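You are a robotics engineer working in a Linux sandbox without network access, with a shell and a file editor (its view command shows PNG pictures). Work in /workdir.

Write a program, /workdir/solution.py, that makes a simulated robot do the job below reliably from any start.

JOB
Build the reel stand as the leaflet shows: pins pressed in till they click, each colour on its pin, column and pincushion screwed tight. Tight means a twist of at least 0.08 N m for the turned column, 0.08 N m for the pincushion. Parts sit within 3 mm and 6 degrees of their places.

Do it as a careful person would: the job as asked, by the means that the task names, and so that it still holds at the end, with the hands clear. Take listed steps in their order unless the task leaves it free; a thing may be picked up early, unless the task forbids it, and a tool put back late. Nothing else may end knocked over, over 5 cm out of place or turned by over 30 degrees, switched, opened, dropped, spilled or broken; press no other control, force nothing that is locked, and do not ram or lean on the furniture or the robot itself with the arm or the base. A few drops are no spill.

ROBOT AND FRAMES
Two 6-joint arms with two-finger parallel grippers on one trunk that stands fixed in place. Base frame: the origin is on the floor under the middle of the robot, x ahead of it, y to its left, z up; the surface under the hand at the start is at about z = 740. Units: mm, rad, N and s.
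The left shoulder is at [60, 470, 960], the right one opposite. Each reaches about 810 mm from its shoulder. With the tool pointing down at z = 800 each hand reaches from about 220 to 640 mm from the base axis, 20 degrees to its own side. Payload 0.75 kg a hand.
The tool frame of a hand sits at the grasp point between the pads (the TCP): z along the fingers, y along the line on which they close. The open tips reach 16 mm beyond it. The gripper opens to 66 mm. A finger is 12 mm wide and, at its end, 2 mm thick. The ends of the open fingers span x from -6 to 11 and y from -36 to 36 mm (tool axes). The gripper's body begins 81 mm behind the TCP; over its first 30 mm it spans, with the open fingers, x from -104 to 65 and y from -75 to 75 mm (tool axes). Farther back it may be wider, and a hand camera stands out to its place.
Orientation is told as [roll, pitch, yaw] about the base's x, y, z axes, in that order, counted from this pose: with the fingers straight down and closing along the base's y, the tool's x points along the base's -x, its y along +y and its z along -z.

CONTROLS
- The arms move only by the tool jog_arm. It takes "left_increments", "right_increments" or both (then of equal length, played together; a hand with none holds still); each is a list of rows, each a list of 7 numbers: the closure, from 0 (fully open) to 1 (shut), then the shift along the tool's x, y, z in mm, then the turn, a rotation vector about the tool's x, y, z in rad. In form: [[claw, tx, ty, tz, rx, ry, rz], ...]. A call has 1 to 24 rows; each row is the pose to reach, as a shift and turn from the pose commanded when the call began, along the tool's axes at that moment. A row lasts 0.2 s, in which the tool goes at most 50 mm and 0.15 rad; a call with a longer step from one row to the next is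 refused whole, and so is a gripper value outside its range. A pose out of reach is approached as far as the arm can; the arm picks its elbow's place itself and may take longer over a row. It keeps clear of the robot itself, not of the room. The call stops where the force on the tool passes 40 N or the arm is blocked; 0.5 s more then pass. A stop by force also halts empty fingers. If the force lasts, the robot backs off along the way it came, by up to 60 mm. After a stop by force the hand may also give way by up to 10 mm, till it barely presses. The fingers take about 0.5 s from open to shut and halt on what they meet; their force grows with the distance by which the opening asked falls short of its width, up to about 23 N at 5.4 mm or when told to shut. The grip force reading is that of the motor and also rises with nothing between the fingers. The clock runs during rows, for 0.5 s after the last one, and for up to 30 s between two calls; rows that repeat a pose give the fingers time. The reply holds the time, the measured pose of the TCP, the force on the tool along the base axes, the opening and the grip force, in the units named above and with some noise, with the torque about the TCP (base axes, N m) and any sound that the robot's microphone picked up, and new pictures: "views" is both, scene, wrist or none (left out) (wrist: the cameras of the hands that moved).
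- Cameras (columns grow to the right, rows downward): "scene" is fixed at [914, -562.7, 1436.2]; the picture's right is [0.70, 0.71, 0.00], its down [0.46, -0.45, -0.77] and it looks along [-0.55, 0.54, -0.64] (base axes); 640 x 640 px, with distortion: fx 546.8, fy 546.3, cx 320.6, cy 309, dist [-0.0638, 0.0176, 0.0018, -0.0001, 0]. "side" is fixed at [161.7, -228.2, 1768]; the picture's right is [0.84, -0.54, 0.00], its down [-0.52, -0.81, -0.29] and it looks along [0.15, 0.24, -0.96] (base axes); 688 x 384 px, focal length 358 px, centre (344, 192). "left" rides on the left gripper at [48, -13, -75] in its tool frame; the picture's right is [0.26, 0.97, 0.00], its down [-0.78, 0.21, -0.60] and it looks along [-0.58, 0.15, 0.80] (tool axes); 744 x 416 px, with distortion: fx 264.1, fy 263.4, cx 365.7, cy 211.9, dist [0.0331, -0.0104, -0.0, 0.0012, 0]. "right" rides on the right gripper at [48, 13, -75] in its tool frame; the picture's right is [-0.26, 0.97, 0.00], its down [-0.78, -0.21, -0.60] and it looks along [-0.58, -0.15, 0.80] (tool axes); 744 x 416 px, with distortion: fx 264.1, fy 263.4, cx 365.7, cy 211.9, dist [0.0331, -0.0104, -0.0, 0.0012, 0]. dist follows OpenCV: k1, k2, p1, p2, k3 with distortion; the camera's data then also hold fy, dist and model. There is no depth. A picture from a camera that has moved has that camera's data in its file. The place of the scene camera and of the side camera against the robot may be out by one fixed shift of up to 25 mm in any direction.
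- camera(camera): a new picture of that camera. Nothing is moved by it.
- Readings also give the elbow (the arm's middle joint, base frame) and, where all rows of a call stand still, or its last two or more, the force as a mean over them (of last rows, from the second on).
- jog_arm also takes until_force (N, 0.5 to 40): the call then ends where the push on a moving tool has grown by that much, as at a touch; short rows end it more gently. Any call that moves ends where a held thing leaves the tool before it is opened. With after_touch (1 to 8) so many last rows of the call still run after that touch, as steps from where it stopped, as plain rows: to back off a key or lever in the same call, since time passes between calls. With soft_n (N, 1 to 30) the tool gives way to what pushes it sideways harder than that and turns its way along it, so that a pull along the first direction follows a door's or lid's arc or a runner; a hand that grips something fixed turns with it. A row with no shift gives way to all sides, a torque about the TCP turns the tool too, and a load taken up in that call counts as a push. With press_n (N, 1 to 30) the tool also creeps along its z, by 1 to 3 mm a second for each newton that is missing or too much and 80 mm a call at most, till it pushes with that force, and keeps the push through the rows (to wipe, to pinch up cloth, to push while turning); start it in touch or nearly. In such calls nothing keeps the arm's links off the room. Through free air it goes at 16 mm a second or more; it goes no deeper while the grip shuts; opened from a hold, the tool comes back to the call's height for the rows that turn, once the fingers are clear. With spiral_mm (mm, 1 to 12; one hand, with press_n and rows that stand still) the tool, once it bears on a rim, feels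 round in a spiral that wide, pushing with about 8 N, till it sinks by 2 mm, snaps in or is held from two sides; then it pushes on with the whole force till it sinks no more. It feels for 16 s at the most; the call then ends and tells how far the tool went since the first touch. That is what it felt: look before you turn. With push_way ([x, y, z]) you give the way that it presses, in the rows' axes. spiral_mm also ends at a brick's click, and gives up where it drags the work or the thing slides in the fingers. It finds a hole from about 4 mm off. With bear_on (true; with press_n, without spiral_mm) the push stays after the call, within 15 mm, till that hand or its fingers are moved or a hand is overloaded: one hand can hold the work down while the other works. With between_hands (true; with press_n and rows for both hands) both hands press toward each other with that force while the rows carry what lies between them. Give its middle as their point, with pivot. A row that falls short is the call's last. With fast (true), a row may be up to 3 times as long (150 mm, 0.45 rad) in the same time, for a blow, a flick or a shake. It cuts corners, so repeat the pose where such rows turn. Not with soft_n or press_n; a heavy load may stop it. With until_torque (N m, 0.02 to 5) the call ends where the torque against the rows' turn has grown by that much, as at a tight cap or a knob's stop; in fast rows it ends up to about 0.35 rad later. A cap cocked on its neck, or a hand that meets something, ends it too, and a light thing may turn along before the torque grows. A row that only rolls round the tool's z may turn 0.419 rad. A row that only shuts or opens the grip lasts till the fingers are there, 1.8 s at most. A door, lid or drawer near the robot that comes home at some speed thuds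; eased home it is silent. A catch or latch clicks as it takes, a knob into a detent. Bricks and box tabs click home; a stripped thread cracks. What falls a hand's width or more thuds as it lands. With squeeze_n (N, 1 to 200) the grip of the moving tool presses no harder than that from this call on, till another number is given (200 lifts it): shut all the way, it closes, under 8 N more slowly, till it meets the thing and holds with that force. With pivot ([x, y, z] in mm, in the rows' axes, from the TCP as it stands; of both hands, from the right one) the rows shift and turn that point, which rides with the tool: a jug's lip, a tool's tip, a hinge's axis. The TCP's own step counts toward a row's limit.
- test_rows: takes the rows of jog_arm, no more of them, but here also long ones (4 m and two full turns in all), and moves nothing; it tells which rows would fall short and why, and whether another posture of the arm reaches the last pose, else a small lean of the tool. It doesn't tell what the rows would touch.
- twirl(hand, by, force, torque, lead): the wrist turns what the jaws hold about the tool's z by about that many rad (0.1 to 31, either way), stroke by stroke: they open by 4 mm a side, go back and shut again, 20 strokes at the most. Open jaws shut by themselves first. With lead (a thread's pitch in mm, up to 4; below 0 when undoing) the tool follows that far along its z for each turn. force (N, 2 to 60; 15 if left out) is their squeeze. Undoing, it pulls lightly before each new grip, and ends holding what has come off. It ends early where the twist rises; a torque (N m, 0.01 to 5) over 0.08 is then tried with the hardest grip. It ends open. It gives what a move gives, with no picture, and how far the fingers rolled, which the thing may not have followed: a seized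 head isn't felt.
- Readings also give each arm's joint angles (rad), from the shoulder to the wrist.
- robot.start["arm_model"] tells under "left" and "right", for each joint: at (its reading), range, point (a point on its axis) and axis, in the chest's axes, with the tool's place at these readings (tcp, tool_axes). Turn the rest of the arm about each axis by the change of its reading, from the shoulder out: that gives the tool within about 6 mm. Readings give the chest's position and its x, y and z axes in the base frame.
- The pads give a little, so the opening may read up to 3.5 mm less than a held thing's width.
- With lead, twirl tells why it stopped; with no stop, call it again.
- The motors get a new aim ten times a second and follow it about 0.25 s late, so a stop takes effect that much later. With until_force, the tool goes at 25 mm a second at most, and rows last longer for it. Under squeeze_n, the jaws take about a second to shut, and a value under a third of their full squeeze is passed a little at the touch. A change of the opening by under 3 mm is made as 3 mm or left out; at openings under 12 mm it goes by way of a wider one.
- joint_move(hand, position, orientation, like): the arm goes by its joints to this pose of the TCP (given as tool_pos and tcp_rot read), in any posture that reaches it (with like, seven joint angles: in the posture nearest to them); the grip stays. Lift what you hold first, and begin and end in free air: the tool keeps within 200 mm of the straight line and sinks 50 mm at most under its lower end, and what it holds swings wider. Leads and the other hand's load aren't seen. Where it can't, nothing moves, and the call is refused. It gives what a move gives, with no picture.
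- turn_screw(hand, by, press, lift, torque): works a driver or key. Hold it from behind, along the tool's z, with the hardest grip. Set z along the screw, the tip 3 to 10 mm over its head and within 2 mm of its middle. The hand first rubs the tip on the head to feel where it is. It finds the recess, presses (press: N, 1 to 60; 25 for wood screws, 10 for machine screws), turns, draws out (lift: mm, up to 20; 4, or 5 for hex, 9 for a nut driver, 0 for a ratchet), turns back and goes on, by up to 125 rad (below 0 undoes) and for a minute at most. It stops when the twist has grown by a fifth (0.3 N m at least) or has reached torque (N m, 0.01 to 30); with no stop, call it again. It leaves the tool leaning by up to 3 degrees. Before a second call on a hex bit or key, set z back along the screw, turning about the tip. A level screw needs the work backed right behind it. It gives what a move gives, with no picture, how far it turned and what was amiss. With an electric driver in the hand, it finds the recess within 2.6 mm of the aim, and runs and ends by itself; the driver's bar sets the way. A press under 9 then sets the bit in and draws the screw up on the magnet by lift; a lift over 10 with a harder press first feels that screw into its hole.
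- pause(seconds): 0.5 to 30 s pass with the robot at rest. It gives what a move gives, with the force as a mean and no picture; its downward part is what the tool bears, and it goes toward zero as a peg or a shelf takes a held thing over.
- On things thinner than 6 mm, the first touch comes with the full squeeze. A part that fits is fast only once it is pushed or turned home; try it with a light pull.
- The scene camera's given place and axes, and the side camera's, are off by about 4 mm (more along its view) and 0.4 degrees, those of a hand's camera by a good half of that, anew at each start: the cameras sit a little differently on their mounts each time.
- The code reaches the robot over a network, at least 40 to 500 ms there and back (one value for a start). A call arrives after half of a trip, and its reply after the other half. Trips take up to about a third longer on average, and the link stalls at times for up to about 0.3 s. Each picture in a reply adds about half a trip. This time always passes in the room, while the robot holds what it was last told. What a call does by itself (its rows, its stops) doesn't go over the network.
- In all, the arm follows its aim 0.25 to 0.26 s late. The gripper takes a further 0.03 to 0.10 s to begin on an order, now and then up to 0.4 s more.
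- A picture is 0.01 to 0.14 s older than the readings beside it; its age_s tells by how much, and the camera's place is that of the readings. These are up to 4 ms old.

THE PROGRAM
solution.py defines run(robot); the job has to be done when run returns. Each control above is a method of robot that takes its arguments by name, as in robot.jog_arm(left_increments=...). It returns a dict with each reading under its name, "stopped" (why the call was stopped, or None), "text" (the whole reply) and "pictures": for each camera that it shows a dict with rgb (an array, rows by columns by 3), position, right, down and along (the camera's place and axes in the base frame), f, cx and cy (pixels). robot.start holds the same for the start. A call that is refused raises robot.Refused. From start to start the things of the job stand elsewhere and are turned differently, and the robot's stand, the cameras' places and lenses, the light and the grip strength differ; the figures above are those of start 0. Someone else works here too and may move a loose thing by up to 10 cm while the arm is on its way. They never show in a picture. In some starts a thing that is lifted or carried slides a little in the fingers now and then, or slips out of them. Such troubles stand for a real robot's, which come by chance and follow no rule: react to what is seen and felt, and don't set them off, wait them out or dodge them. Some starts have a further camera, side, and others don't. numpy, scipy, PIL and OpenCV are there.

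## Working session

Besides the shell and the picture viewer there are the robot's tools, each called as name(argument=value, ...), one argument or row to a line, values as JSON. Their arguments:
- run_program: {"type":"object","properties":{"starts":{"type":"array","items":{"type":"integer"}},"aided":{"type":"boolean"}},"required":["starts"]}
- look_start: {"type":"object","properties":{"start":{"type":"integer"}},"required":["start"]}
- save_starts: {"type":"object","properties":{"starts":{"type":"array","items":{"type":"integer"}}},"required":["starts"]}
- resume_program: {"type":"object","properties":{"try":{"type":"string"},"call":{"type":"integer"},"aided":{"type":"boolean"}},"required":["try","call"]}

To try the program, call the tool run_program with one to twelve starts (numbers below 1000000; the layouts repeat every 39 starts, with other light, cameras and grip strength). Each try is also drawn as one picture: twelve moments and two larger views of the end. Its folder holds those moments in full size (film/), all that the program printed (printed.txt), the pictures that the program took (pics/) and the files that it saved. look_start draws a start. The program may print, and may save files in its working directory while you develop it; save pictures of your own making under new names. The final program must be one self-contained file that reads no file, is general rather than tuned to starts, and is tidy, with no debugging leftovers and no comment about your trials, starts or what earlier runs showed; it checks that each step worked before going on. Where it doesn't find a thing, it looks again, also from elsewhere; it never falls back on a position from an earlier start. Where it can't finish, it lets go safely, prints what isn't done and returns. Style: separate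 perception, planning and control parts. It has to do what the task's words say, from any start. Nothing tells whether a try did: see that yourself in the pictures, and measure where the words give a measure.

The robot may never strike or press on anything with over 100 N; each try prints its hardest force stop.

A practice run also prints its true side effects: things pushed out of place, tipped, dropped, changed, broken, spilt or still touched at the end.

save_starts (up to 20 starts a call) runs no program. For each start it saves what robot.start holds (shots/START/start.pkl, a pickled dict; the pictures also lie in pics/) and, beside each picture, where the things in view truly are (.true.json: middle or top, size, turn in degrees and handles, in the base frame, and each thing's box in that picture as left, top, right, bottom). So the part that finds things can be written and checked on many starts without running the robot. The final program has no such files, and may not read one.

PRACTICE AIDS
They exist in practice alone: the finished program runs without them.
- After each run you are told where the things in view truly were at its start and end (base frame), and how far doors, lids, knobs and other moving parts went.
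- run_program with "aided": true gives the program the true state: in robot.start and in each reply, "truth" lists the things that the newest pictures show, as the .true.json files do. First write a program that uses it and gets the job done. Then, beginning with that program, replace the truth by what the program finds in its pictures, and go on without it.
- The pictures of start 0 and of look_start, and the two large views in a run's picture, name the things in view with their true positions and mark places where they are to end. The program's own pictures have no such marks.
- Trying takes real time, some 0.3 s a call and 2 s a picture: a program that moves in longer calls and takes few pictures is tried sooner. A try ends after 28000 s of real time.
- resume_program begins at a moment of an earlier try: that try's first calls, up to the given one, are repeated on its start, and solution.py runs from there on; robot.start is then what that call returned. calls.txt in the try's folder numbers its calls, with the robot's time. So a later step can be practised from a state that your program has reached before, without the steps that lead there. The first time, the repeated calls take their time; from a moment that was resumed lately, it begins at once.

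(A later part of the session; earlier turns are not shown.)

```bash
cd /workdir && sed -n 421,900p src/c_perception.py
```

```text
    if picture.shows(uv).mean() < .35:
        return None
    step = max(1., np.ptp(uv, axis=0).max() / 40)
    n, rim = int(slack / scale / step), 5
    uv = picture.grid(step, uv.min(0) - (n + rim) * step, uv.max(0) + (n + rim + 1) * step)
    (_, who, with_part), (_, behind, without) = picture.render(others + [part], uv), picture.render(others, uv)
    shown, seen, without = picture.shows(uv), hue(picture.sample(uv)), hue(without)
    covered, middle = np.uint8(who == len(others)), np.pad(np.ones(np.subtract(who.shape, 2 * n), bool), n)
    inside = np.nonzero(covered & middle)
    around = np.nonzero((cv2.dilate(covered, np.ones((9, 9))) > cv2.dilate(covered, np.ones((5, 5)))) & middle)
    if shown[inside].sum() < 12:
        return None
    offsets = np.unique(np.linspace(-n, n, 13).round().astype(int))
    slides, with_part = np.array(list(itertools.product(offsets, offsets))), hue(with_part[inside])
    k = inside[0] + slides[:, 1:], inside[1] + slides[:, :1]
    unexplained = np.where(behind < 0, COLOUR_CAP / 2, colour_gap(seen, without))
    gains = ((unexplained[k] - colour_gap(seen[k], with_part)) * shown[k]).sum(1)
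    best = gains.argmax()
    ray = picture.rays(picture.project(part.middle) + slides[best] * step)
    if n and ray[2] < -.3:
        part.T = shift(*(picture.eye + ray * (part.middle - picture.eye)[2] / ray[2] - part.middle)) @ part.T
    most = (np.maximum(colour_gap(without[k][best], with_part), .08) * shown[k][best]).sum()
    k = around[0] + slides[best, 1], around[1] + slides[best, 0]
    spilt = (colour_gap(seen[k], np.median(with_part, axis=0)) < unexplained[k] - .05) & shown[k]
    alone = np.clip(1.6 - 2.2 * spilt.sum() / max(shown[k].sum(), 1), 0, 1)
    return alone * gains[best] * step ** 2 / COLOUR_CAP, alone * gains[best] / max(most, 1.)


def colour_match(part, picture, others):
    """At every other pixel: the models' depth, and how much more it looks like the part than like them."""
    seen, (depth, behind, known) = hue(picture.rgb[::2, ::2]), picture.render(others, picture.grid(2))
    lathe, known = part.solids[0], np.float32(hue(known))
    areas = norm(lathe.steps) * (lathe.profile[:-1, 0] + lathe.profile[1:, 0]) * (1.2 + lathe.normals[:, 1])
    paint = hue(.9 * np.array(max(lathe.colours, key=lambda colour: areas[(lathe.colours == colour).all(1)].sum())))
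    unexplained = np.where(behind < 0, COLOUR_CAP / 2, colour_gap(seen, known))
    if part.shiny:
        paint = known * (.35, .35, 0) + np.maximum(seen, known) * (0, 0, 1)
        unexplained *= 2 * (norm(cv2.morphologyEx(known, cv2.MORPH_GRADIENT, np.ones((3, 3)))) < .1) * (behind == 0)
    match = np.clip(unexplained - (1 + part.shiny) * colour_gap(seen, paint), 0, COLOUR_CAP)
    return np.float32(np.minimum(depth, 1e4)), np.float32(match)


def table_grid():
    """Points 2 mm apart all over the table's top."""
    floor = plane(np.arange(-270, 260, 2), np.arange(-600, 600, 2), 0)
    floor[..., 2] = floor_at(floor)
    return floor


def colour_spots(part, pictures, others, count):
    """The places on the table that stand out by the part's main colour, as (score, spot), the best first.
    A shiny part stands out only by what looks upward."""
    standing = [part.height - 1] if part.shiny else np.array([.25, .5, .75]) * min(part.height, 80)
    layers = [standing] + ([[part.radius + 2]] if part.can_lie else [])
    radius, floor = 6. if part.shiny else part.radius, table_grid()
    x, y = np.mgrid[-45:46, -45:46] * 2
    ring = np.abs(np.hypot(x, y) - 1.3 * radius - 16) < 5
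    rings = [ring & (a * x + b * y > np.abs(b * x + a * y)) for a, b in ((1, 0), (-1, 0), (0, 1), (0, -1))]
    kernels = [np.hypot(x, y) < .85 * radius] + (rings if part.shiny else [ring])
    disc, *rings = (np.float32(kernel / kernel.sum()) for kernel in kernels)
    total, weights = np.zeros((2, len(layers)) + floor.shape[:2])
    for picture in pictures:
        depth, match = colour_match(part, picture, others)
        for i, heights in enumerate(layers):
            gain = shown = 0
            for height in heights:
                uv, far = picture.project(floor + UP * height), norm(floor + UP * height - picture.eye)
                free = picture.shows(uv) & (picture.sample(uv).max(2) > 30) & (picture.sample(uv / 2, depth) > far - 15)
                share = np.float32(free) / len(heights)
                gain, shown = gain + picture.sample(uv / 2, match) * share / COLOUR_CAP, shown + share
            weight = cv2.filter2D(shown, -1, disc) ** 2 * picture.f / far
            around = np.max([cv2.filter2D(gain, -1, ring) for ring in rings], axis=0)
            total[i] += weight * (cv2.filter2D(gain, -1, disc) - 2 * around)
            weights[i] += weight
    off_mat = np.maximum(np.maximum(MAT_X[0] - floor[..., 0], floor[..., 0] - MAT_X[1]), abs(floor[..., 1]) - MAT_Y[1])
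    score, spots = (total / (weights + .6)).max(0) * np.interp(off_mat, (35, 70), (1, .5)), []
    for other in others:
        if isinstance(other, Part):
            score[norm((floor - other.middle)[..., :2]) < other.radius + radius] = 0
    while len(spots) < count and score.max() > .04:
        spots.append((score.max(), floor.reshape(-1, 3)[score.argmax()] * (1, 1, 0)))
        score[norm((floor - spots[-1][1])[..., :2]) < radius + 15] = 0
    return spots


def resting_poses(part, spot):
    """The ways in which the part could rest with its middle over spot, as (pose, covariance)."""
    floor, half = float(floor_at(spot)), UP * part.height / 2
    edges = [(spot[0] - MAT_X[0], (-1, 0, 0)), (MAT_X[1] - spot[0], (1, 0, 0)),
             (spot[1] - MAT_Y[0], (0, -1, 0)), (MAT_Y[1] - spot[1], (0, 1, 0))]
    inside, outward = min(edges)
    near_edge = abs(inside) < part.radius + 10
    stands = [(EYE, level, spread((5, 5, .3), (.004, .004, .3))) for level in
              ((0., -MAT_THICKNESS) if near_edge else (floor,))]
    if near_edge:
        lean = np.arctan(1.3 * MAT_THICKNESS / (2 * part.radius))
        stands.append((rot(np.cross(UP, outward) * lean), part.radius * np.sin(lean) - MAT_THICKNESS,
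                       spread((5, 5, 1.5), (.1, .1, .3), pivot=half)))
    for R, level, cov in stands:
        yield pose(R, spot * (1, 1, 0) - R @ half * (1, 1, 0) + UP * level), cov
    if part.can_lie:
        for yaw in np.arange(0, np.pi if part.two_way else 2 * np.pi, np.pi / 8):
            R = rot(UP * yaw) @ rot((0, np.pi / 2, 0))
            cov = spread((5, 5, .4), (.01, .04, .25), rot(UP * yaw), R @ part.bulk)
            yield pose(R, spot * (1, 1, 0) - R @ part.bulk + UP * (floor + part.radius)), cov


def misfit(part):
    """How far the part is from resting on the mat or the table, in mm."""
    skin = carry(part.T, part.skin)
    sunk, afloat = (floor_at(skin, -2) - skin[:, 2]).max(), (skin[:, 2] - floor_at(skin, 2)).min()
    overhanging = part.T[2, 2] > .998 and part.T[2, 3] > floor_at(part.middle, 2) + 3
    return max(sunk, afloat, 6. * overhanging)


def best_turn(picture, part, others):
    """A keyed part's pose, turned about its axis to where the picture shows its pegs: their colours tell
    where they stand, and their outlines which is which."""
    start, bare, scores = part.T, Body(part.name, part.solids[:1], part.T), 0
    turns = np.array([start @ spin(angle) for angle in np.radians(np.arange(0, 360, 2))])
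    for peg in part.solids[1:]:
        axis = peg.at + np.outer(np.linspace(peg.profile[0, 1] + 3, peg.profile[-1, 1] - 1, 8), UP)
        points = axis @ turns[:, :3, :3].transpose(0, 2, 1) + turns[:, None, :3, 3]
        uv = picture.project(points)
        depth, _, behind = picture.render(others + [bare], uv)
        seen, shown = hue(picture.sample(uv)), picture.shows(uv) & (depth > norm(points - picture.eye) - 2)
        scores += ((colour_gap(seen, hue(behind)) - colour_gap(seen, hue(.85 * peg.colours[0]))) * shown).sum(1)
    trials = []
    for i in (scores.argmax() + np.arange(4) * len(turns) // 4) % len(turns):
        part.T = turns[i]
        result = fit(picture, others + [part], free={part: spread(.1, (.001, .001, .05))}, wanted=[part], reaches=(3,))
        trials.append(((result.qualities[part] - .35) * result.counts[part] + 5 * scores[i], part.T))
    part.T = start
    return max(trials, key=lambda trial: trial[0])[1]


def settle(part, picture, others, spot, witnesses=()):
    """The resting pose near spot that explains the picture best, and further pictures too, as
    (share, pose, covariance)."""
    near = [body for body in others if not isinstance(body, Part) or norm(body.middle - spot) < 160]

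    def fitted(picture, T, cov, reaches):
        part.T = T
        return fit(picture, near + [part], free={part: cov}, wanted=[part], reaches=reaches).qualities[part], part.T

    def refined(T, cov):
        if part.keyed:
            fitted(picture, T, cov, (12, 6))
            T = best_turn(picture, part, near)
        quality, T = fitted(picture, T, cov, (6, 4, 2.5))
        pixels, share = likeness(picture, near, part) or (0, 0)
        odds = np.exp(-(misfit(part) / 6) ** 2) * (1 if T[2, 2] > .7 else .8)
        votes = [quality, quality] + [fitted(other, T, spread(2, .03), (3,))[0] for other in witnesses]
        return odds * max(pixels, 0) ** .5 * (.1 + np.mean(votes)), (share + quality) / 2, T, cov

    ranked = []
    for part.T, cov in resting_poses(part, spot):
        seen = likeness(picture, near, part, 14)
        if seen:
            ranked.append((seen[0] + 1e6 * (part.T[2, 2] > .7), part.T, cov))
    results = [refined(T, cov) for _, T, cov in sorted(ranked, key=lambda entry: -entry[0])[:7]]
    if part.shiny or part.slim:
        results += [refined(part.flipped(T), cov) for _, _, T, cov in results if T[2, 2] < .7]
    return max(results, key=lambda result: result[0])[1:] if results else (0., None, None)


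def brass_share(picture, pin, others):
    """How much of a pin's length in sight looks like brass, which mirrors anything but blue; else None."""
    points = carry(pin.T, np.outer(np.linspace(.3, .95, 14) * pin.height, UP))
    shown = picture.open_to(points, others)
    return (hue(picture.sample(picture.project(points)[None])[0])[shown, 1] < -.35).mean() if shown.sum() > 3 else None


def support(picture, part, others):
    """How well the picture's colours bear a part out at its pose, up to 1; None if it is out of sight.
    On the stand a shiny part mirrors the wood round it, so there its outline counts as well."""
    if part.slim:
        share = brass_share(picture, part, others)
        return share and .8 * share
    T, outline = part.T, 0
    if part.shiny and T[2, 3] > BOSS_TOP:
        play = spread((.5, .5, .2), .01)
        outline = fit(picture, others + [part], free={part: play}, wanted=[part], reaches=(3,)).qualities[part] - .1
        part.T = T
    seen = picture.open_to(carry(T, part.skin[::5]), others).mean() > .6 and likeness(picture, others, part, 7)
    part.T = T
    return np.clip(seen[1] + outline, -.3, .8) if seen else None


def agreement(part, pictures, others):
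    """How well the pictures that show its place bear the part out there, as a mean share."""
    total, weights = 0., .3
    for picture in pictures:
        share, weight = support(picture, part, others), np.sqrt(picture.f / norm(part.middle - picture.eye))
        if share is not None:
            total, weights = total + weight * share, weights + weight
    return total / weights


def clearest(pictures, part, spot, others):
    """The picture that shows a part at this spot best, and up to two more that show it well."""
    around = spot + np.array([(a, b, c) for a in (-1, 1) for b in (-1, 1) for c in (0, 1)]) * part.radius
    clarity = {p: p.open_to(around, others).mean() ** 3 * p.f / norm(spot - p.eye) for p in pictures}
    ranked = sorted(pictures, key=clarity.get, reverse=True)
    return ranked[:1] + [picture for picture in ranked[1:3] if clarity[picture] > .3]


def search(part, pictures, others, count=3):
    """Looks for a loose part anywhere in the pictures; gives the share and the pose at the best place."""
    best = (0., None)
    for score, spot in colour_spots(part, pictures, others, count):
        picture, *witnesses = clearest(pictures, part, spot, others)
        share, part.T, _ = settle(part, picture, others, spot, witnesses)
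        if part.T is not None:
            share = (share + agreement(part, pictures, others) + 2 * score) / 4
            best = max(best, (share, part.T), key=lambda result: result[0])
        if best[0] > .36:
            break
    return best


def search_pin(pin, pictures, others):
    """Likewise for a pin, upright or lying. It shows as a thin line that is less blue than both its sides."""
    floor, heights = table_grid(), np.r_[pin.radius, np.linspace(6, pin.height - 4, 7)]
    layers = np.zeros((len(heights), *floor.shape[:2], 2), np.float32)
    for picture in pictures:
        depth, _, known = picture.render(others, picture.grid(2))
        depth = cv2.erode(np.float32(np.minimum(depth, 1e4) * (hue(known)[..., 1] > -.45)), np.ones((3, 3)))
        lines = cv2.morphologyEx(hue(cv2.blur(picture.rgb, (2, 2)))[..., 1], cv2.MORPH_BLACKHAT, np.ones((13, 13)))
        for layer, height in zip(layers, heights):
            uv, far = picture.project(floor + UP * height), norm(floor + UP * height - picture.eye)
            weight = (picture.shows(uv) & (picture.sample(uv / 2, depth) > far - 15)) * picture.f / far
            layer += np.dstack([weight * np.clip(4 * picture.sample(uv, lines) - .2, 0, 1), weight])
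    options, (x, y) = [(layers[1:].mean(0), pose())], np.mgrid[-14:15, -14:15] * 2
    for yaw in np.arange(48) * np.pi / 48:
        line = np.maximum(1 - np.abs(y * np.cos(yaw) - x * np.sin(yaw)) / 2, 0) * (np.hypot(x, y) < pin.height / 2)
        lying = spin(yaw) @ pose(rot((0, np.pi / 2, 0)), (-pin.height / 2, 0, pin.radius))
        options.append((cv2.filter2D(layers[0], -1, np.float32(line / line.sum())), lying))
    shares = [(.6 * sums[..., 0] / (sums[..., 1] + .7), T) for sums, T in options]
    share, T = max(shares, key=lambda option: option[0].max())
    return share.max(), shift(*floor.reshape(-1, 3)[share.argmax()]) @ T


def refit(picture, bodies, part, guesses, margin):
    """Moves the part to the best of the guesses, given as (pose, covariance), if that fits the picture's
    edges better than its present pose by the margin; tells whether it did."""
    def trial(T, cov, reaches):
        part.T = T
        result = fit(picture, bodies, free={part: cov}, wanted=[part], reaches=reaches)
        return result.qualities[part], result.counts[part], part.T

    start = part.T
    quality, count, _ = trial(start, spread((.1, .1, .3), .003), (2.5,))
    trials = [trial(T, cov, (4, 2.5)) for T, cov in guesses]
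    best, T = max(((q * min(1, n / (.6 * count + 1)), T) for q, n, T in trials), key=lambda result: result[0])
    part.T = T if best > quality + margin else start
    return best > quality + margin


def track_load(picture, bodies, load, touched):
    """Moves a held part to where the picture shows it, if it has clearly slid down in the fingers. What a
    shiny part mirrors is easily taken for its edges, so it takes more to tell."""
    pad, across = carry(picture.fingers.T, PAD), picture.fingers.T[:3, 1]
    down = unit(across * across[2] - UP)
    play = spread((.1, .1, 1.5), .003, np.c_[np.cross(across, down), across, down], pad - load.T[:3, 3])
    guesses = [(shift(*slide * down) @ load.T, play) for slide in np.arange(-3, load.height - load.grip_height + 12, 3)]
    refit(picture, bodies + [picture.fingers], load, guesses, .22 if load.shiny else .18 if touched else .12)


def track_pin(picture, pin, touched):
    """Moves a held pin to where the picture shows it. It may have slid along itself and, if it has touched
    something, swayed between the pads; its two ends tell the one from the other. Brass stands out by its
    lack of blue, and from a hole by being lit."""
    pad, across = carry(picture.fingers.T, PAD), picture.fingers.T[:3, 1]
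    slides, sways = (grid.reshape(-1, 1) for grid in
                     np.meshgrid(np.arange(-9, 24, .3), np.arange(-.75, .75, .015) if touched else 0.))
    turns = Rotation.from_rotvec(sways * across)
    tips, axes = pad + turns.apply(pin.T[:3, 3] - pad - slides * pin.T[:3, 2]), turns.apply(pin.T[:3, 2])
    upward = np.arctan2(*(picture.project(pin.middle) - picture.project(pin.T[:3, 3]))[::-1])
    red, green, blue = cv2.split(cv2.GaussianBlur(picture.rgb, (0, 0), .8))
    image = np.dstack([blue - .55 * green, red])

    def evidence(heights, radius, angles, lit=False):
        """How clearly brass ends on the outlines of balls on the pin's axis, at these angles from it."""
        centres = carry(inv(picture.T), tips[:, None] + axes[:, None] * np.reshape(heights, (-1, 1)))
        normals = np.c_[np.cos(upward + angles), np.sin(upward + angles)]
        rim = picture.pixels(centres) + normals * radius * picture.f / centres[..., 2:]
        core, inner, outer, beyond = (picture.sample(rim + out * normals, image).T for out in (-3.5, -1.3, 1.3, 2.5))
        step, brassy = outer[0] - inner[0], .5 - .5 * np.tanh((core[0] - 18) / 5)
        brassy *= np.clip(4 * core[1] / np.maximum(beyond[1], 1) - 2, 0, 1) if lit else 1
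        return (brassy * step / (np.abs(step) + 10)).mean(0)

    arc, sides = np.linspace(-1.2, 1.2, 9), np.pi * (np.arange(20) + .5)
    score = (evidence(2.7, 3, np.pi + arc, lit=True) + evidence(pin.height - 2.45, 2.6, arc) +
             2 * evidence(np.linspace(3, pin.height - 5, len(sides)), pin.radius, sides))
    change = np.hypot(slides / 2, sways / .08)[:, 0]
    best = (score - .2 * change ** 2 / (1 + change ** 2) - .01 * change).argmax()
    if change[best] > .42:
        pin.T = pose(turns[best].as_matrix() @ pin.T[:3, :3], tips[best])


def leanings(angle):
    """Rotations by this angle toward eight sides."""
    return [pose(rot((angle * np.cos(side), angle * np.sin(side), 0))) for side in np.arange(8) * np.pi / 4]


def askew(seat, entry):
    """The poses in which a part can hang askew on top of the peg over its seat."""
    return [seat @ shift(z=entry - 1) @ lean @ shift(z=-2) for lean in leanings(.25) + leanings(.45)]


def is_perched(picture, bodies, part, entry):
    """Whether a part that should be on its seat is clearly higher up; if so, it is moved there."""
    seat, play = part.T, spread((.5, .5, 1.2), (.08, .08, .01), pivot=UP * part.height / 2)
    guesses = [shift(z=height) @ seat for height in np.arange(6, entry + 3, 3)] + askew(seat, entry)
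    refit(picture, bodies, part, [(T, play) for T in guesses], .2)
    if (part.T - seat)[2, 3] < 5.5:
        part.T = seat
    return part.T is not seat


def find_lean(picture, bodies, pin):
    """Moves a pin that is loose in its hole to where it leans, if it clearly does."""
    refit(picture, bodies, pin, [(pin.T @ lean, spread((.05, .05, .3), .015)) for lean in leanings(.06)], .2)


class Scene:
    """All that is known of the things on the table. holders tells what each built-in part sits on."""
    BASE_PLAY = spread((.7, .7, .05), (.0005, .0005, .006))
    TIER_PLAY = spread((.25, .25, .1), (.002, .002, .02))

    def __init__(self):
        self.board, self.base, self.easel = make_board(), make_base(), make_easel()
        self.pins = [make_pin(f'pin {k + 1}') for k in range(len(HOLDERS))]
        self.reels = {colour: make_reel(colour) for colour in (*LARGE_REELS, *SMALL_REELS)}
        self.column, self.tier, self.thimble, self.cushion = make_column(), make_tier(), make_thimble(), make_cushion()
        self.parts = [*self.pins, self.tier, self.cushion, self.column, *self.reels.values(), self.thimble]
        self.holders = {}

    def known(self, *but):
        bodies = [self.board, self.base, self.easel, *self.parts]
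        return [body for body in bodies if body.T is not None and body not in but]

    @property
    def tier_turn(self):
        """How far the tier is turned from the base."""
        local = inv(self.base.T) @ self.tier.T
        return np.arctan2(local[1, 0], local[0, 0])

    @property
    def turntable(self):
        """The tier and all that it carries."""
        return [self.tier] + [part for part, holder in self.holders.items() if holder is self.tier]

    def turn_tier(self, angle):
        """Notes that the tier sits on the column at this turn."""
        motion = self.base.T @ shift(z=TIER_SEAT) @ spin(angle) @ inv(self.tier.T)
        for body in self.turntable:
            body.T = motion @ body.T

    def find_turn(self, picture):
        """The tier turns at a touch: tries it at other turns too, and keeps one that fits clearly better."""
        start, changes, trials = self.tier_turn, [0, -.11, .11, -.22, .22], []
        if self.turntable == [self.tier]:
            changes.append(twist_between(self.tier.T, best_turn(picture, self.tier, self.known(self.tier)))[5])
        for change in changes:
            self.turn_tier(start + change)
            result = fit(picture, self.known() + [picture.fingers], free={self.tier: spread(.1, (.001, .001, .05))},
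                         wanted=self.turntable, reaches=(6, 3), holders=self.holders)
            score = (result.quality - .35) * sum(result.counts.values())
            trials.append((score - 15, self.tier_turn) if change else (score, start))
        self.turn_tier(max(trials)[1])

    def see(self, arm, free=None):
        """Takes in the hand's newest picture: corrects the arm's calibration, the stand and the free
        parts (a dict of covariances). Gives the picture and the fit."""
        picture, calibration = Picture(arm.reply['pictures'][arm.name]), arm.calibration
        picture.T, cov = calibration.predict(arm.q)
        riders = [make_fingers(arm.opening + (1.2 if arm.claw == 1 else 0), arm.tool)]
        if arm.load:
            arm.load.T = arm.tool @ arm.in_hand
            riders.append(arm.load)
        picture.hide(riders[0])
        free = {self.base: self.BASE_PLAY, **(free or {})}
        if self.tier in self.holders:
            self.turn_tier(self.tier_turn)
            free.setdefault(self.tier, self.TIER_PLAY)
        landmarks = [self.board, *free, *(part for part in self.holders if part not in (self.thimble, self.cushion))]
        doubt = np.sqrt(np.trace(cov[3:, 3:]))
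        if doubt > .035:
            orient(picture, [self.board, self.base], cov, min(2 * doubt, .2))
        picture.balance(self.known())
        result = fit(picture, self.known() + riders[:1], cov, free, riders, landmarks, holders=self.holders)
        if result.quality > .3:
            calibration.correct(arm.q, picture.T, result.camera_cov)
        for body in free:
            body.cov = result.covs[body]
        picture.fingers = riders[0]
        if self.tier in self.holders and result.counts[self.tier] > 10:
            self.find_turn(picture)
        return picture, result
```

```bash
cd /workdir && cat src/d_planning.py
```

```text
# ===================================================================================== PLANNING

PITCHES, AZIMUTHS = np.radians(np.arange(-90, 91, 5)), np.arange(24) * np.pi / 12
FINGER_GAP = 7.         # between each open finger and the part
BACK_OFF = 45.          # the hand comes in along its fingers from this far
HEADROOM = 16.          # a carried part stops this far over what it goes on or in
CRUISE = 44.            # paths keep above this height, in case a loose part has been moved
HOP_COST = 2.           # against the cost of awkward postures and tight places
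FINGERTIPS = np.array([4.8, 0., 16.])

# One arm takes a part that it sees at seen_at with its tool at pick, and brings it to the place.
Hop = namedtuple('Hop', 'cost arm seen_at pick place')
# An arm holds a part with its tool at this pose; if it is screwed, it can turn it clockwise by arc.
Hold = namedtuple('Hold', 'cost arm tool arc')


class Place:
    """Where a part can go: at the pose local on the body holder. It enters by entry mm, and finds its
    way in from capture mm aside. There it may be screwed, or it slides down to its seat by itself once it
    has entered by so many mm. The hand lines it up hover mm over the entry and takes it in by depth, and
    it is in from the height inside on."""

    def __init__(self, holder, local, entry=0., capture=3., screwed=False, slides=0., hover=3., name=None):
        self.holder, self.local, self.entry, self.capture, self.hover = holder, local, entry, capture, hover
        self.screwed, self.slides, self.name, self.depth = screwed, slides, name, slides or entry
        self.inside = entry - .8 * slides if slides else THREAD_LENGTH + 3 if screwed else 4.5

    @property
    def T(self):
        return self.holder.T @ self.local

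    @property
    def let_go(self):
        """The part's pose when the hand lets go of it."""
        return shift(z=self.entry - self.depth) @ self.T

    def stuck_at(self, T):
        """The place of a part that has got stuck at the pose T on its way in."""
        return Place(self.holder, inv(self.holder.T) @ T, self.entry)


def strain(q, leeway=0.):
    """How awkward the postures are; infinite for those that the arm cannot or should not take."""
    waist, shoulder, elbow, forearm, pitch, roll = np.moveaxis(q, -1, 0)
    outward = norm(UPPER_ARM) * np.sin(shoulder + ELBOW_STRAIGHT) + FOREARM * np.sin(shoulder + elbow)
    slack = np.stack([(elbow - .5) / .45, (2.45 - elbow) / .3, (1.18 - shoulder) / .1, (pitch - .4) / .3,
                      (2.1 - pitch) / .2, (1.7 - abs(forearm)) / .6, (2.85 - abs(roll)) / .5,
                      (outward * np.cos(waist) - 70) / 40], -1)
    cost = (np.maximum(1 - slack, 0) ** 2).sum(-1) + .03 * roll ** 2 + .15 * forearm ** 2
    return np.where((slack > -leeway).all(-1), cost, np.inf)


def misgiving(arm, q):
    """What the postures cost for being like those in which this arm has just had trouble."""
    return sum(1.5 * np.exp(-(norm(np.nan_to_num(q) - troubled) / .4) ** 2) for troubled in arm.troubled)


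def platform_gap(arm, q):
    """How far the open hand stays from the robot's own platform, both as the arm reads and truly."""
    points = np.vstack([carry(forward(q + offsets)[0], OPEN_HAND) for offsets in (0, arm.calibration.offsets)])
    return (points[:, ::2] - PLATFORM_EDGE).max(1).min()


def tool_poses(point):
    """Tool poses, by pitch and azimuth, that have this point of the tool at the origin. A pitch above
    zero leans the fingers along the azimuth and takes the camera down."""
    return np.array([[spin(azimuth) @ pose(rot((0, -pitch, 0)) @ DOWN) @ shift(*-point) for azimuth in AZIMUTHS]
                     for pitch in PITCHES])


PINCHES = tool_poses(PAD)


def opening_for(part):
    return min(part.grip_width + 2 * FINGER_GAP, FULL_OPENING)


def aligned(T, axis):
    """T swung about its origin till its z lies along the axis."""
    return pose(swing(T[:3, 2], axis) @ T[:3, :3], T[:3, 3])


def nearest_equal(part, T, reference):
    """Of the poses that look the same as T for this part, the one nearest to the reference."""
    if part.two_way and T[:3, 2] @ reference[:3, 2] < 0:
        T = part.flipped(T)
    return T if part.keyed else pose(aligned(reference, T[:3, 2])[:3, :3], T[:3, 3])


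def levelled(part, T):
    """T turned about the part's axis so that its y is level, if that makes no difference to the part."""
    across = np.cross(UP, T[:3, 2])
    if part.keyed or norm(across) < .05:
        return T
    return pose(np.c_[np.cross(unit(across), T[:3, 2]), unit(across), T[:3, 2]], T[:3, 3])


def off_the_floor(tools, opening):
    """The tool poses, raised where the fingertips would touch the mat or the table."""
    tips = np.vstack([np.add(FINGER_TIP[:4], (0, opening / 2, 0)) * (1, side, 1) for side in (1, -1)])
    tips = tips @ np.swapaxes(tools[..., :3, :3], -1, -2) + tools[..., None, :3, 3]
    tools = tools.copy()
    tools[..., 2, 3] += np.maximum((floor_at(tips) + 1.5 - tips[..., 2]).max(-1), 0)
    return tools


def envelope(part, T):
    """A prism round the part at the pose T."""
    a = np.arange(8) * np.pi / 4
    return Hull(carry(T, [(1.06 * part.radius * np.cos(b), 1.06 * part.radius * np.sin(b), z)
                          for b in a for z in (0, part.height)]))


def clearance(tools, opening, points, load=None):
    """For each tool pose, how far the hand and its load stay from the points and the floor."""
    room = np.empty(len(tools))
    outline = [np.add(hull.corners, (0, opening / 2, 0)) * (1, side, 1) for hull in FINGER for side in (1, -1)]
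    outline = np.vstack(outline + ([load.corners] if load else []))
    for i, T in enumerate(tools):
        local = carry(inv(T), points)
        near = local[norm(local) < 190]
        folded = np.c_[near[:, 0], np.abs(near[:, 1]) - opening / 2, near[:, 2]]
        slim, bulky = carry(T, outline), carry(T, PALM_OUTLINE)
        room[i] = np.concatenate(
            [hull.distance(folded) for hull in FINGER] +
            [hull.distance(local[local[:, 2] < -30]) - 4 for hull in PALM] +
            [slim[:, 2] - floor_at(slim) + 4, bulky[:, 2] - floor_at(bulky, 20) - 4] +
            ([load.distance(near)] if load else [])).min()
    return room


def surface(bodies):
    """Points on all of the bodies that stand out above the mat."""
    return np.vstack([carry(body.T, body.skin) for body in bodies])


class Station:
    """What it costs each arm to hold a part at a place, by pitch and azimuth of the grip; or, for a part
    that is in the hand already, by azimuth alone. With leeway, more awkward grips are put up with."""

    def __init__(self, part, place, arms, points, leeway=0., in_hand=None):
        self.part, self.place, self.arms, self.points, self.leeway = part, place, arms, points, leeway
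        if in_hand is None:
            self.tools = off_the_floor(place.let_go @ shift(z=part.grip_height) @ PINCHES, opening_for(part))
        else:
            self.tools = place.let_go @ np.array([[spin(a) for a in ([0] if part.keyed else AZIMUTHS)]]) @ inv(in_hand)
        stages = (self.tools, self.tools @ shift(z=-BACK_OFF), shift(z=place.depth + HEADROOM) @ self.tools)
        camera_side, across, along = np.moveaxis(self.tools[..., 2, :3], -1, 0)
        self.joints = np.array([[arm.calibration.joints(T) for T in stages] for arm in arms])
        self.cost = (strain(self.joints, leeway).max(1) + 1.2 * np.arccos(np.clip(-along, -1, 1)) ** 2 +
                     20 * across ** 2 + 3 * np.maximum(camera_side + .1, 0) ** 2)
        self.cost[:, np.maximum(np.abs(across) - .4, along + .35) > leeway / 2] = np.inf
        self.arcs, self.checked = np.zeros(self.cost.shape), False

    def check(self):
        """Adds the cost of coming close to things, which takes longer to find."""
        opening, usable, self.checked = opening_for(self.part), np.isfinite(self.cost).any(0), True
        points = np.vstack([self.points[norm(self.points - self.place.T[:3, 3]) < 270],
                            carry(self.place.let_go, self.part.skin)])
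        room, least = np.where(usable, np.inf, -1.), 2 - 30 * self.leeway ** 2
        for back in (0, 30):
            usable = room > least
            room[usable] = np.minimum(room[usable], clearance(self.tools[usable] @ shift(z=-back), opening, points))
        self.cost = self.cost + np.where(room > least, np.maximum(1 - (room - 2) / 4.5, 0) ** 2, np.inf)
        for arm, q, cost in zip(self.arms, self.joints[:, 0], self.cost):
            usable = np.isfinite(cost)
            gaps = np.array([platform_gap(arm, posture) for posture in q[usable]])
            cost[usable] += np.where(gaps > -20 * self.leeway, np.maximum(1 - gaps / 10, 0) ** 2, np.inf)
            cost += misgiving(arm, q)
        if self.place.screwed:
            self.weigh_strokes()
        return self

    def weigh_strokes(self):
        """Lets each grip cost what the best clockwise stroke from it does."""
        q, worst, options = self.joints[:, 0], self.cost, []
        smooth = np.abs(q - np.roll(q, 1, 2)).max(-1) < .7
        for steps in range(1, 17):
            onward = np.where(np.roll(smooth, steps - 1, 2), np.roll(self.cost, steps, 2), np.inf)
            worst = np.maximum(worst, onward)
            options.append(worst + 10 / steps)
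        self.cost, self.arcs = np.min(options, axis=0), (np.argmin(options, axis=0) + 1) * AZIMUTHS[1]

    @property
    def holds(self):
        """The least cost for each way of holding the part that makes a difference to it."""
        return self.cost if self.part.keyed else self.cost.min(2, keepdims=True)

    def best(self):
        index = np.unravel_index(self.cost.argmin(), self.cost.shape)
        return Hold(self.cost[index], self.arms[index[0]], self.tools[index[1:]], self.arcs[index])


def plan_hop(part, start, goal, relays, arms, points, leeway):
    """The first hop of the cheapest route for the part to its goal: directly or by way of relays."""
    ends_up = [part.T, part.flipped(part.T)] if part.two_way else [part.T]
    starts = [Place(start.holder, inv(start.holder.T) @ levelled(part, T), start.entry) for T in ends_up]
    stations = [Station(part, place, arms, points, leeway) for place in [goal] + starts + relays]
    while True:
        holds = np.array([station.holds.ravel() for station in stations])
        hops = np.array([(holds + row).min(1) for row in holds]) + HOP_COST
        to_goal, onward = shortest_path(hops, indices=0, return_predecessors=True)
        route = [1 + to_goal[1:1 + len(starts)].argmin()]
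        if not np.isfinite(to_goal[route[0]]):
            return Hop(np.inf, None, None, None, None)
        while route[-1]:
            route.append(onward[route[-1]])
        unchecked = [stations[i] for i in route if not stations[i].checked]
        if not unchecked:
            break
        unchecked[0].check()
    first, second = stations[route[0]], stations[route[1]]
    a, p, z = np.unravel_index((first.holds + second.holds).argmin(), first.holds.shape)
    pick = first.tools[p, z if part.keyed else first.cost[a, p].argmin()]
    return Hop(to_goal[route[0]], arms[a], first.place.T, pick, second.place)


def free_spots(part, board, points, also_lying):
    """Places on the mat where the part can be set down with room round it."""
    spots = [np.array([x, y, 0.]) for x in (-175, -140, -100, -20) for y in range(-300, 301, 50)]
    spots = [spot for spot in spots if norm((points - spot)[:, :2]).min() > part.radius + 28
             and spot[0] - part.radius > MAT_X[0] + 5]
    poses = [shift(*spot) @ spin(k * np.pi / 2) for spot in spots for k in range(4 if part.keyed else 1)]
    poses = [] if part.slim else poses
    if also_lying:
        lying = pose(rot((0, np.pi / 2, 0)), (-part.height / 2, 0, part.radius))
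        poses += [shift(*spot) @ spin(k * np.pi / 4) @ lying for spot in spots[::3] for k in range(8)]
    return [Place(board, T) for T in poses]


def plan_press(top, arms, points, opening, sideways):
    """The best way to bring the fingertips to the point top from above. Where the hand has to lean, it
    does so sideways (toward one of its fingers) or not, as told."""
    rolls = (-np.pi / 2, np.pi / 2) if sideways else (0.,)
    tools = np.array([shift(*top) @ tool_poses(np.zeros(3)) @ spin(roll) @ shift(*-FINGERTIPS) for roll in rolls])
    tools, options = tools.reshape(-1, 4, 4), []
    lean = np.arccos(np.clip(-tools[:, 2, 2], -1, 1))
    for arm in arms:
        q = np.array([arm.calibration.joints(shift(z=z) @ tools) for z in (-10, 20)])
        cost = strain(q).max(0) + misgiving(arm, q[0]) + 3 * np.maximum(tools[:, 2, 0], 0)
        cost = cost + np.where(lean < .62, 10 * lean ** 2, np.inf)
        options += [Hold(cost[i], arm, tools[i], 0.) for i in np.flatnonzero(np.isfinite(cost))]
    for least, hold in itertools.product((4, -3), sorted(options, key=lambda hold: hold.cost)):
        if clearance([shift(z=-6) @ hold.tool], opening, points)[0] > least:
            return hold
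    raise Trouble('no hand can press there')


def plan_view(arm, target, distance, points, avoid=()):
    """The cheapest posture in which the hand's camera sees the target from that far, away from the
    camera places to avoid; as (cost, joints)."""
    mount = arm.calibration.mount
    tools = (shift(*target) @ tool_poses(carry(mount, unit(np.array([0, .12, 1.])) * distance))).reshape(-1, 4, 4)
    cameras, q = tools @ mount, arm.calibration.joints(tools)
    cost = strain(q) + 3 * (np.arccos(-cameras[:, 2, 2]) - .55) ** 2 + np.where(cameras[:, 2, 2] > -.35, np.inf, 0)
    for eye in avoid:
        cost = cost + 2 * np.exp(-(norm(cameras[:, :3, 3] - eye) / (.5 * distance)) ** 2)
    for i in np.argsort(cost)[:60]:
        if np.isfinite(cost[i]) and min(clearance([tools[i]], FULL_OPENING, points)[0], platform_gap(arm, q[i])) > 25:
            return cost[i], q[i]
    return np.inf, None


def plan_path(arm, end, opening, points, load=None):
    """Postures from the arm's own to end that keep clear of things, with the shoulder raised on the
    way no more than it takes."""
    start, raised, best = arm.q, np.array([0, -1., 0, 0, 0, 0]), (-np.inf, None)
    for a, b in sorted(itertools.product((0, .05, .12, .22, .36, .55), repeat=2), key=lambda ab: sum(ab) + max(ab)):
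        corners = [start, start + a * raised, end + b * raised, end]
        path = np.vstack([np.linspace(p, q, int(norm((q - p) * (1, 1, .7, .4, .4, .2)) / .035) + 2)
                          for p, q in zip(corners, corners[1:])])
        tools = np.array([arm.calibration.tool(q) for q in path])
        room, at = clearance(tools, opening, points, load), tools[:, :3, 3]
        needed = np.minimum(room[0] - 2 + .2 * norm(at - at[0]), room[-1] - 2 + .2 * norm(at - at[-1]))
        lowest = (tools[:, 2, :3] @ np.vstack([FINGERTIPS, *([load.corners] if load else [])]).T).min(1) + at[:, 2]
        away = np.minimum(norm((at - at[0])[:, :2]), norm((at - at[-1])[:, :2]))
        spare = min((room - np.minimum(needed, 16)).min(), np.where(away > 45, lowest - CRUISE - 10, 1).min())
        if spare > best[0]:
            best = spare, corners[1:]
        if spare > 0:
            break
    if best[0] < -8:
        raise Trouble('no free path')
    return best[1]


class Groping:
    """Where to try next for a hole, as an offset from where it is seen, given the tries that failed."""
    CELL = .2

    def __init__(self, capture):
        self.capture, self.offsets = capture, plane(*[np.arange(-30, 31) * self.CELL] * 2, 0)
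        self.chance = (1 + (norm(self.offsets) / 1.6) ** 2) ** -2.5

    def failed_at(self, offset):
        self.chance *= 1 - .75 * np.exp(-(norm((self.offsets - offset)[..., :2]) / self.capture) ** 4)

    @property
    def next(self):
        worth = cv2.GaussianBlur(self.chance, (0, 0), .6 * self.capture / self.CELL)
        return self.offsets.reshape(-1, 3)[worth.argmax()]
```

```bash
cd /workdir && cat src/e_control.py
```

```text
# ====================================================================================== CONTROL

STIFFNESS = 1000 * np.array([60, 250, 200, 45, 75, 7])      # of the joints, N mm to the radian
ROWS_A_CALL, SHIFT_A_ROW, TURN_A_ROW = 24, 28., .11
STILL = np.zeros(6)


def eased(count):
    """Shares of a way, row by row, that begin and end gently."""
    steps = np.minimum(np.minimum(np.arange(count) / 2 + .4, (np.arange(count)[::-1] + .6) ** 1.5 / 5), 1)
    return np.cumsum(steps) / steps.sum()


def rows_between(a, b):
    """How many rows it takes from one pose to the other at full pace."""
    twist = twist_between(a, b)
    return max(norm(twist[:3]) / SHIFT_A_ROW, norm(twist[3:]) / TURN_A_ROW)


class Arm:
    """Moves one arm so that its soft joints come to rest where they are wanted.

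    q is the posture as read, wanted the one last asked for, and aim what the motors are told for it.
    troubled lists the postures in which the present step has gone wrong. The listener is told of each
    catch that is heard, and where the pads then are.
    """

    def __init__(self, robot, name, board, listener):
        self.robot, self.name, self.side, start = robot, name, 1 if name == 'right' else -1, robot.start
        chest = pose(np.transpose(start['chest axes']), start['chest position'])
        self.shoulder = chest @ shift(*start['arm_model'][name]['point'][1])
        self.calibration = Calibration(inv(board) @ self.shoulder, self.side)
        self.parked = inverse(pose(DOWN, (260, 40 * self.side, 40)))
        self.claw, self.load, self.in_hand, self.troubled = 0., None, None, []
        self.trim, self.arrivals, self.listener = np.zeros(6), 0, listener
        self._read(start)
        self.aim = self.wanted = self.q

    def _read(self, reply):
        R = Rotation.from_euler('xyz', reply[self.name + '_tcp_rot']).as_matrix() @ DOWN
        self.reply, self.opening = reply, reply[self.name + '_opening']
        rough = np.delete(reply[self.name + '_joint angles'], 2) * (self.side, 1, 1, self.side, 1, self.side)
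        fine = inverse(inv(self.shoulder) @ pose(R, reply[self.name + '_tool_pos']))
        self.q = fine if np.abs(fine - rough).max() < .02 else rough
        for sound in re.findall('snap|click|pop', str(reply.get('heard'))):
            self.listener(sound, carry(self.tool, PAD))

    @property
    def tool(self):
        return self.calibration.tool(self.q)

    @property
    def wanted_tool(self):
        return self.calibration.tool(self.wanted)

    @property
    def lag(self):
        """How far the pads are above where they are wanted."""
        return (self.tool - self.wanted_tool)[2] @ np.r_[PAD, 1]

    @property
    def squeeze(self):
        return self.reply[self.name + '_grasp_force']

    @property
    def twist(self):
        """The torque, in N m, that resists a clockwise turn about the vertical."""
        return self.reply[self.name + '_ft_torque'][2]

    def call(self, control, **arguments):
        try:
            self._read(getattr(self.robot, control)(**arguments))
        except self.robot.Refused as refusal:
            raise Trouble(f'the {self.name} arm refused: {refusal}')

    def aim_for(self, q, way=STILL):
        """The aim that brings each joint to rest at q after moving up (1), down (-1) or not at all (0)."""
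        reach = norm(forward(q)[0][:2, 3]) / 1000
        sag, friction = [0, .042 * reach, .006, 0, .002, 0], [.004, .024 * reach, .004, .001, .002, .003]
        return q - sag + way * friction + self.trim

    def set_posture(self, q):
        """Goes to q by the robot's own planning, which also tells what pose is commanded."""
        T = self.shoulder @ forward(self.aim_for(q))[0]
        self.call('joint_move', hand=self.name, position=T[:3, 3].tolist(),
                  orientation=Rotation.from_matrix(T[:3, :3] @ DOWN).as_euler('xyz').tolist())
        self.wanted, self.aim = q, self.aim_for(q)

    def send(self, aims, claws=None, look=False, **options):
        """Plays the joint aims, a row each, or more where one is too far from the last."""
        rows, before = [], self.aim
        for aim, claw in zip(aims, [self.claw] * len(aims) if claws is None else claws):
            count = int(rows_between(forward(before)[0], forward(aim)[0]) / 1.3) + 1
            rows += [(claw, between) for between in np.linspace(before, aim, count + 1)[1:]]
            before = aim
        while rows:
            now, rows = rows[:ROWS_A_CALL], rows[ROWS_A_CALL:]
            steps = [(claw, inv(forward(self.aim)[0]) @ forward(aim)[0]) for claw, aim in now]
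            steps = [np.r_[claw, T[:3, 3], rotvec(T[:3, :3])].tolist() for claw, T in steps]
            self.call('jog_arm', **{self.name + '_increments': steps}, views='wrist' if look and not rows else 'none',
                      **options)
            self.claw, self.aim = now[-1]
            if self.reply['stopped'] or 'out of reach' in self.reply['text']:
                self.aim = self.wanted = self.q
                raise Trouble(f'the {self.name} arm was stopped: {self.reply["stopped"] or "out of reach"}')

    def follow(self, path, look=False):
        """Moves through the postures of path, taking up each joint's play before it turns back."""
        path = np.vstack([self.wanted, path])
        ways = np.sign(np.diff(path, axis=0)) * (np.abs(np.diff(path, axis=0)) > 1e-5)
        ways[:, np.ptp(path, axis=0) < 1e-3] = 0
        self.wanted = path[-1]
        self.send([self.aim_for(q, way) for q, way in zip(path, [ways[0], *ways])], look=look)

    def travel(self, corners, look=False):
        """Moves briskly through the given postures."""
        self.trim, self.arrivals, self.wanted = np.zeros(6), 0, self.q
        corners = [self.q, *corners]
        dense = np.vstack([np.linspace(p, q, 12) for p, q in zip(corners, corners[1:])])
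        poses = [forward(q)[0] for q in dense]
        rows = np.r_[0, np.cumsum([rows_between(a, b) + 1e-9 for a, b in zip(poses, poses[1:])])]
        at = eased(int(rows[-1]) + 4) * rows[-1]
        self.follow(np.transpose([np.interp(at, rows, joint) for joint in dense.T]), look)

    def line(self, tool, pace):
        """Postures on the straight line to this tool pose, about pace mm apart."""
        start = self.wanted_tool
        twist = twist_between(start, tool)
        count = int(max(norm(twist[:3]) / pace, norm(twist[3:]) / .06)) + 3
        return self.checked(self.calibration.joints(np.array([nudge(start, share * twist) for share in eased(count)])))

    def around(self, axis, tool, angles, heights):
        """Postures that carry this tool pose round the vertical through the point axis."""
        path = self.calibration.joints(np.array([shift(*axis + UP * z) @ spin(angle) @ shift(*-axis) @ tool
                                                 for angle, z in zip(angles, heights)]))
        return self.checked(path)

    def checked(self, path):
        if not np.isfinite(path).all() or np.abs(np.diff(np.vstack([self.wanted, path]), axis=0)).max() > .6:
            raise Trouble(f'the {self.name} arm cannot reach there')
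        return path

    def glide(self, tool, look=False, pace=10.):
        self.follow(self.line(tool, pace), look)

    def lower(self, step, expected=False):
        """Goes down by step; tells whether the hand then bears on something, which takes less to tell
        where a touch is expected."""
        lag = self.lag
        self.glide(shift(z=-step) @ self.wanted_tool, pace=2.5)
        return self.lag > 5.5 or self.lag - lag > 2 and (expected or self.lag > 2.6)

    def approach(self, tool, back, look=False):
        """Comes slowly to a tool pose in free air, from that pose shifted by back. Every joint arrives
        from the same side each time, so what it misses by is made up for from then on."""
        end, lead_in = self.calibration.joints(tool), self.line(shift(*back) @ tool, 14)
        way = lead_in[-1] - end
        way = np.where(np.abs(way) < .006, .006, way)
        self.follow(np.vstack([lead_in[:-2], end + np.outer((1, .6, .3, .12, 0), way)]), look)
        self.arrivals += 1
        self.trim = self.trim - np.clip(self.q - end, -.015, .015) * max(1 / (self.arrivals + .3), .3)

    def hold(self, opening=None, look=False, **options):
        """Stays where it is while the fingers go to this opening."""
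        claw = self.claw if opening is None else 1 - opening / FULL_OPENING
        self.send([self.aim] * 2, [claw, claw], look, **options)

    def aims_to_push(self, forces):
        """The aims at which the pads push with these forces from the wanted posture."""
        jacobian = self.calibration.jacobian(self.wanted, carry(self.wanted_tool, PAD))[:3]
        return self.aim_for(self.wanted) + forces @ jacobian / STIFFNESS

    def push(self, force):
        aim = self.aims_to_push(force)
        self.send([(self.aim + aim) / 2, aim, aim, aim])

    def rub(self, down, ahead, across):
        """Pushes down, and meanwhile twice round to all sides, with these forces."""
        closing, rows = unit(self.tool[:3, 1] * (1, 1, 0)), np.arange(1, 17)[:, None]
        circle = ahead * np.cos(rows * np.pi / 4) * np.cross(closing, UP) + across * np.sin(rows * np.pi / 4) * closing
        self.send(self.aims_to_push(np.minimum(np.minimum(rows, 16 - rows) / 2, 1) * circle - down * UP))

    def relax(self, opening=None):
        """Stops pushing on what the hand touches, then takes the fingers to this opening."""
        self.wanted = self.q
        aim, claw = self.aim_for(self.q), self.claw if opening is None else 1 - opening / FULL_OPENING
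        self.send([aim] * 4, [self.claw] * 2 + [claw] * 2)

    def retreat(self, way):
        """Backs out along the way, as far as the arm reaches, and makes sure of what is commanded."""
        self.wanted = self.q
        for share in (1, .6, .3):
            if np.isfinite(self.calibration.joints(shift(*share * way) @ self.tool)).all():
                self.glide(shift(*share * way) @ self.tool, pace=8)
                break
        self.set_posture(self.wanted)
```

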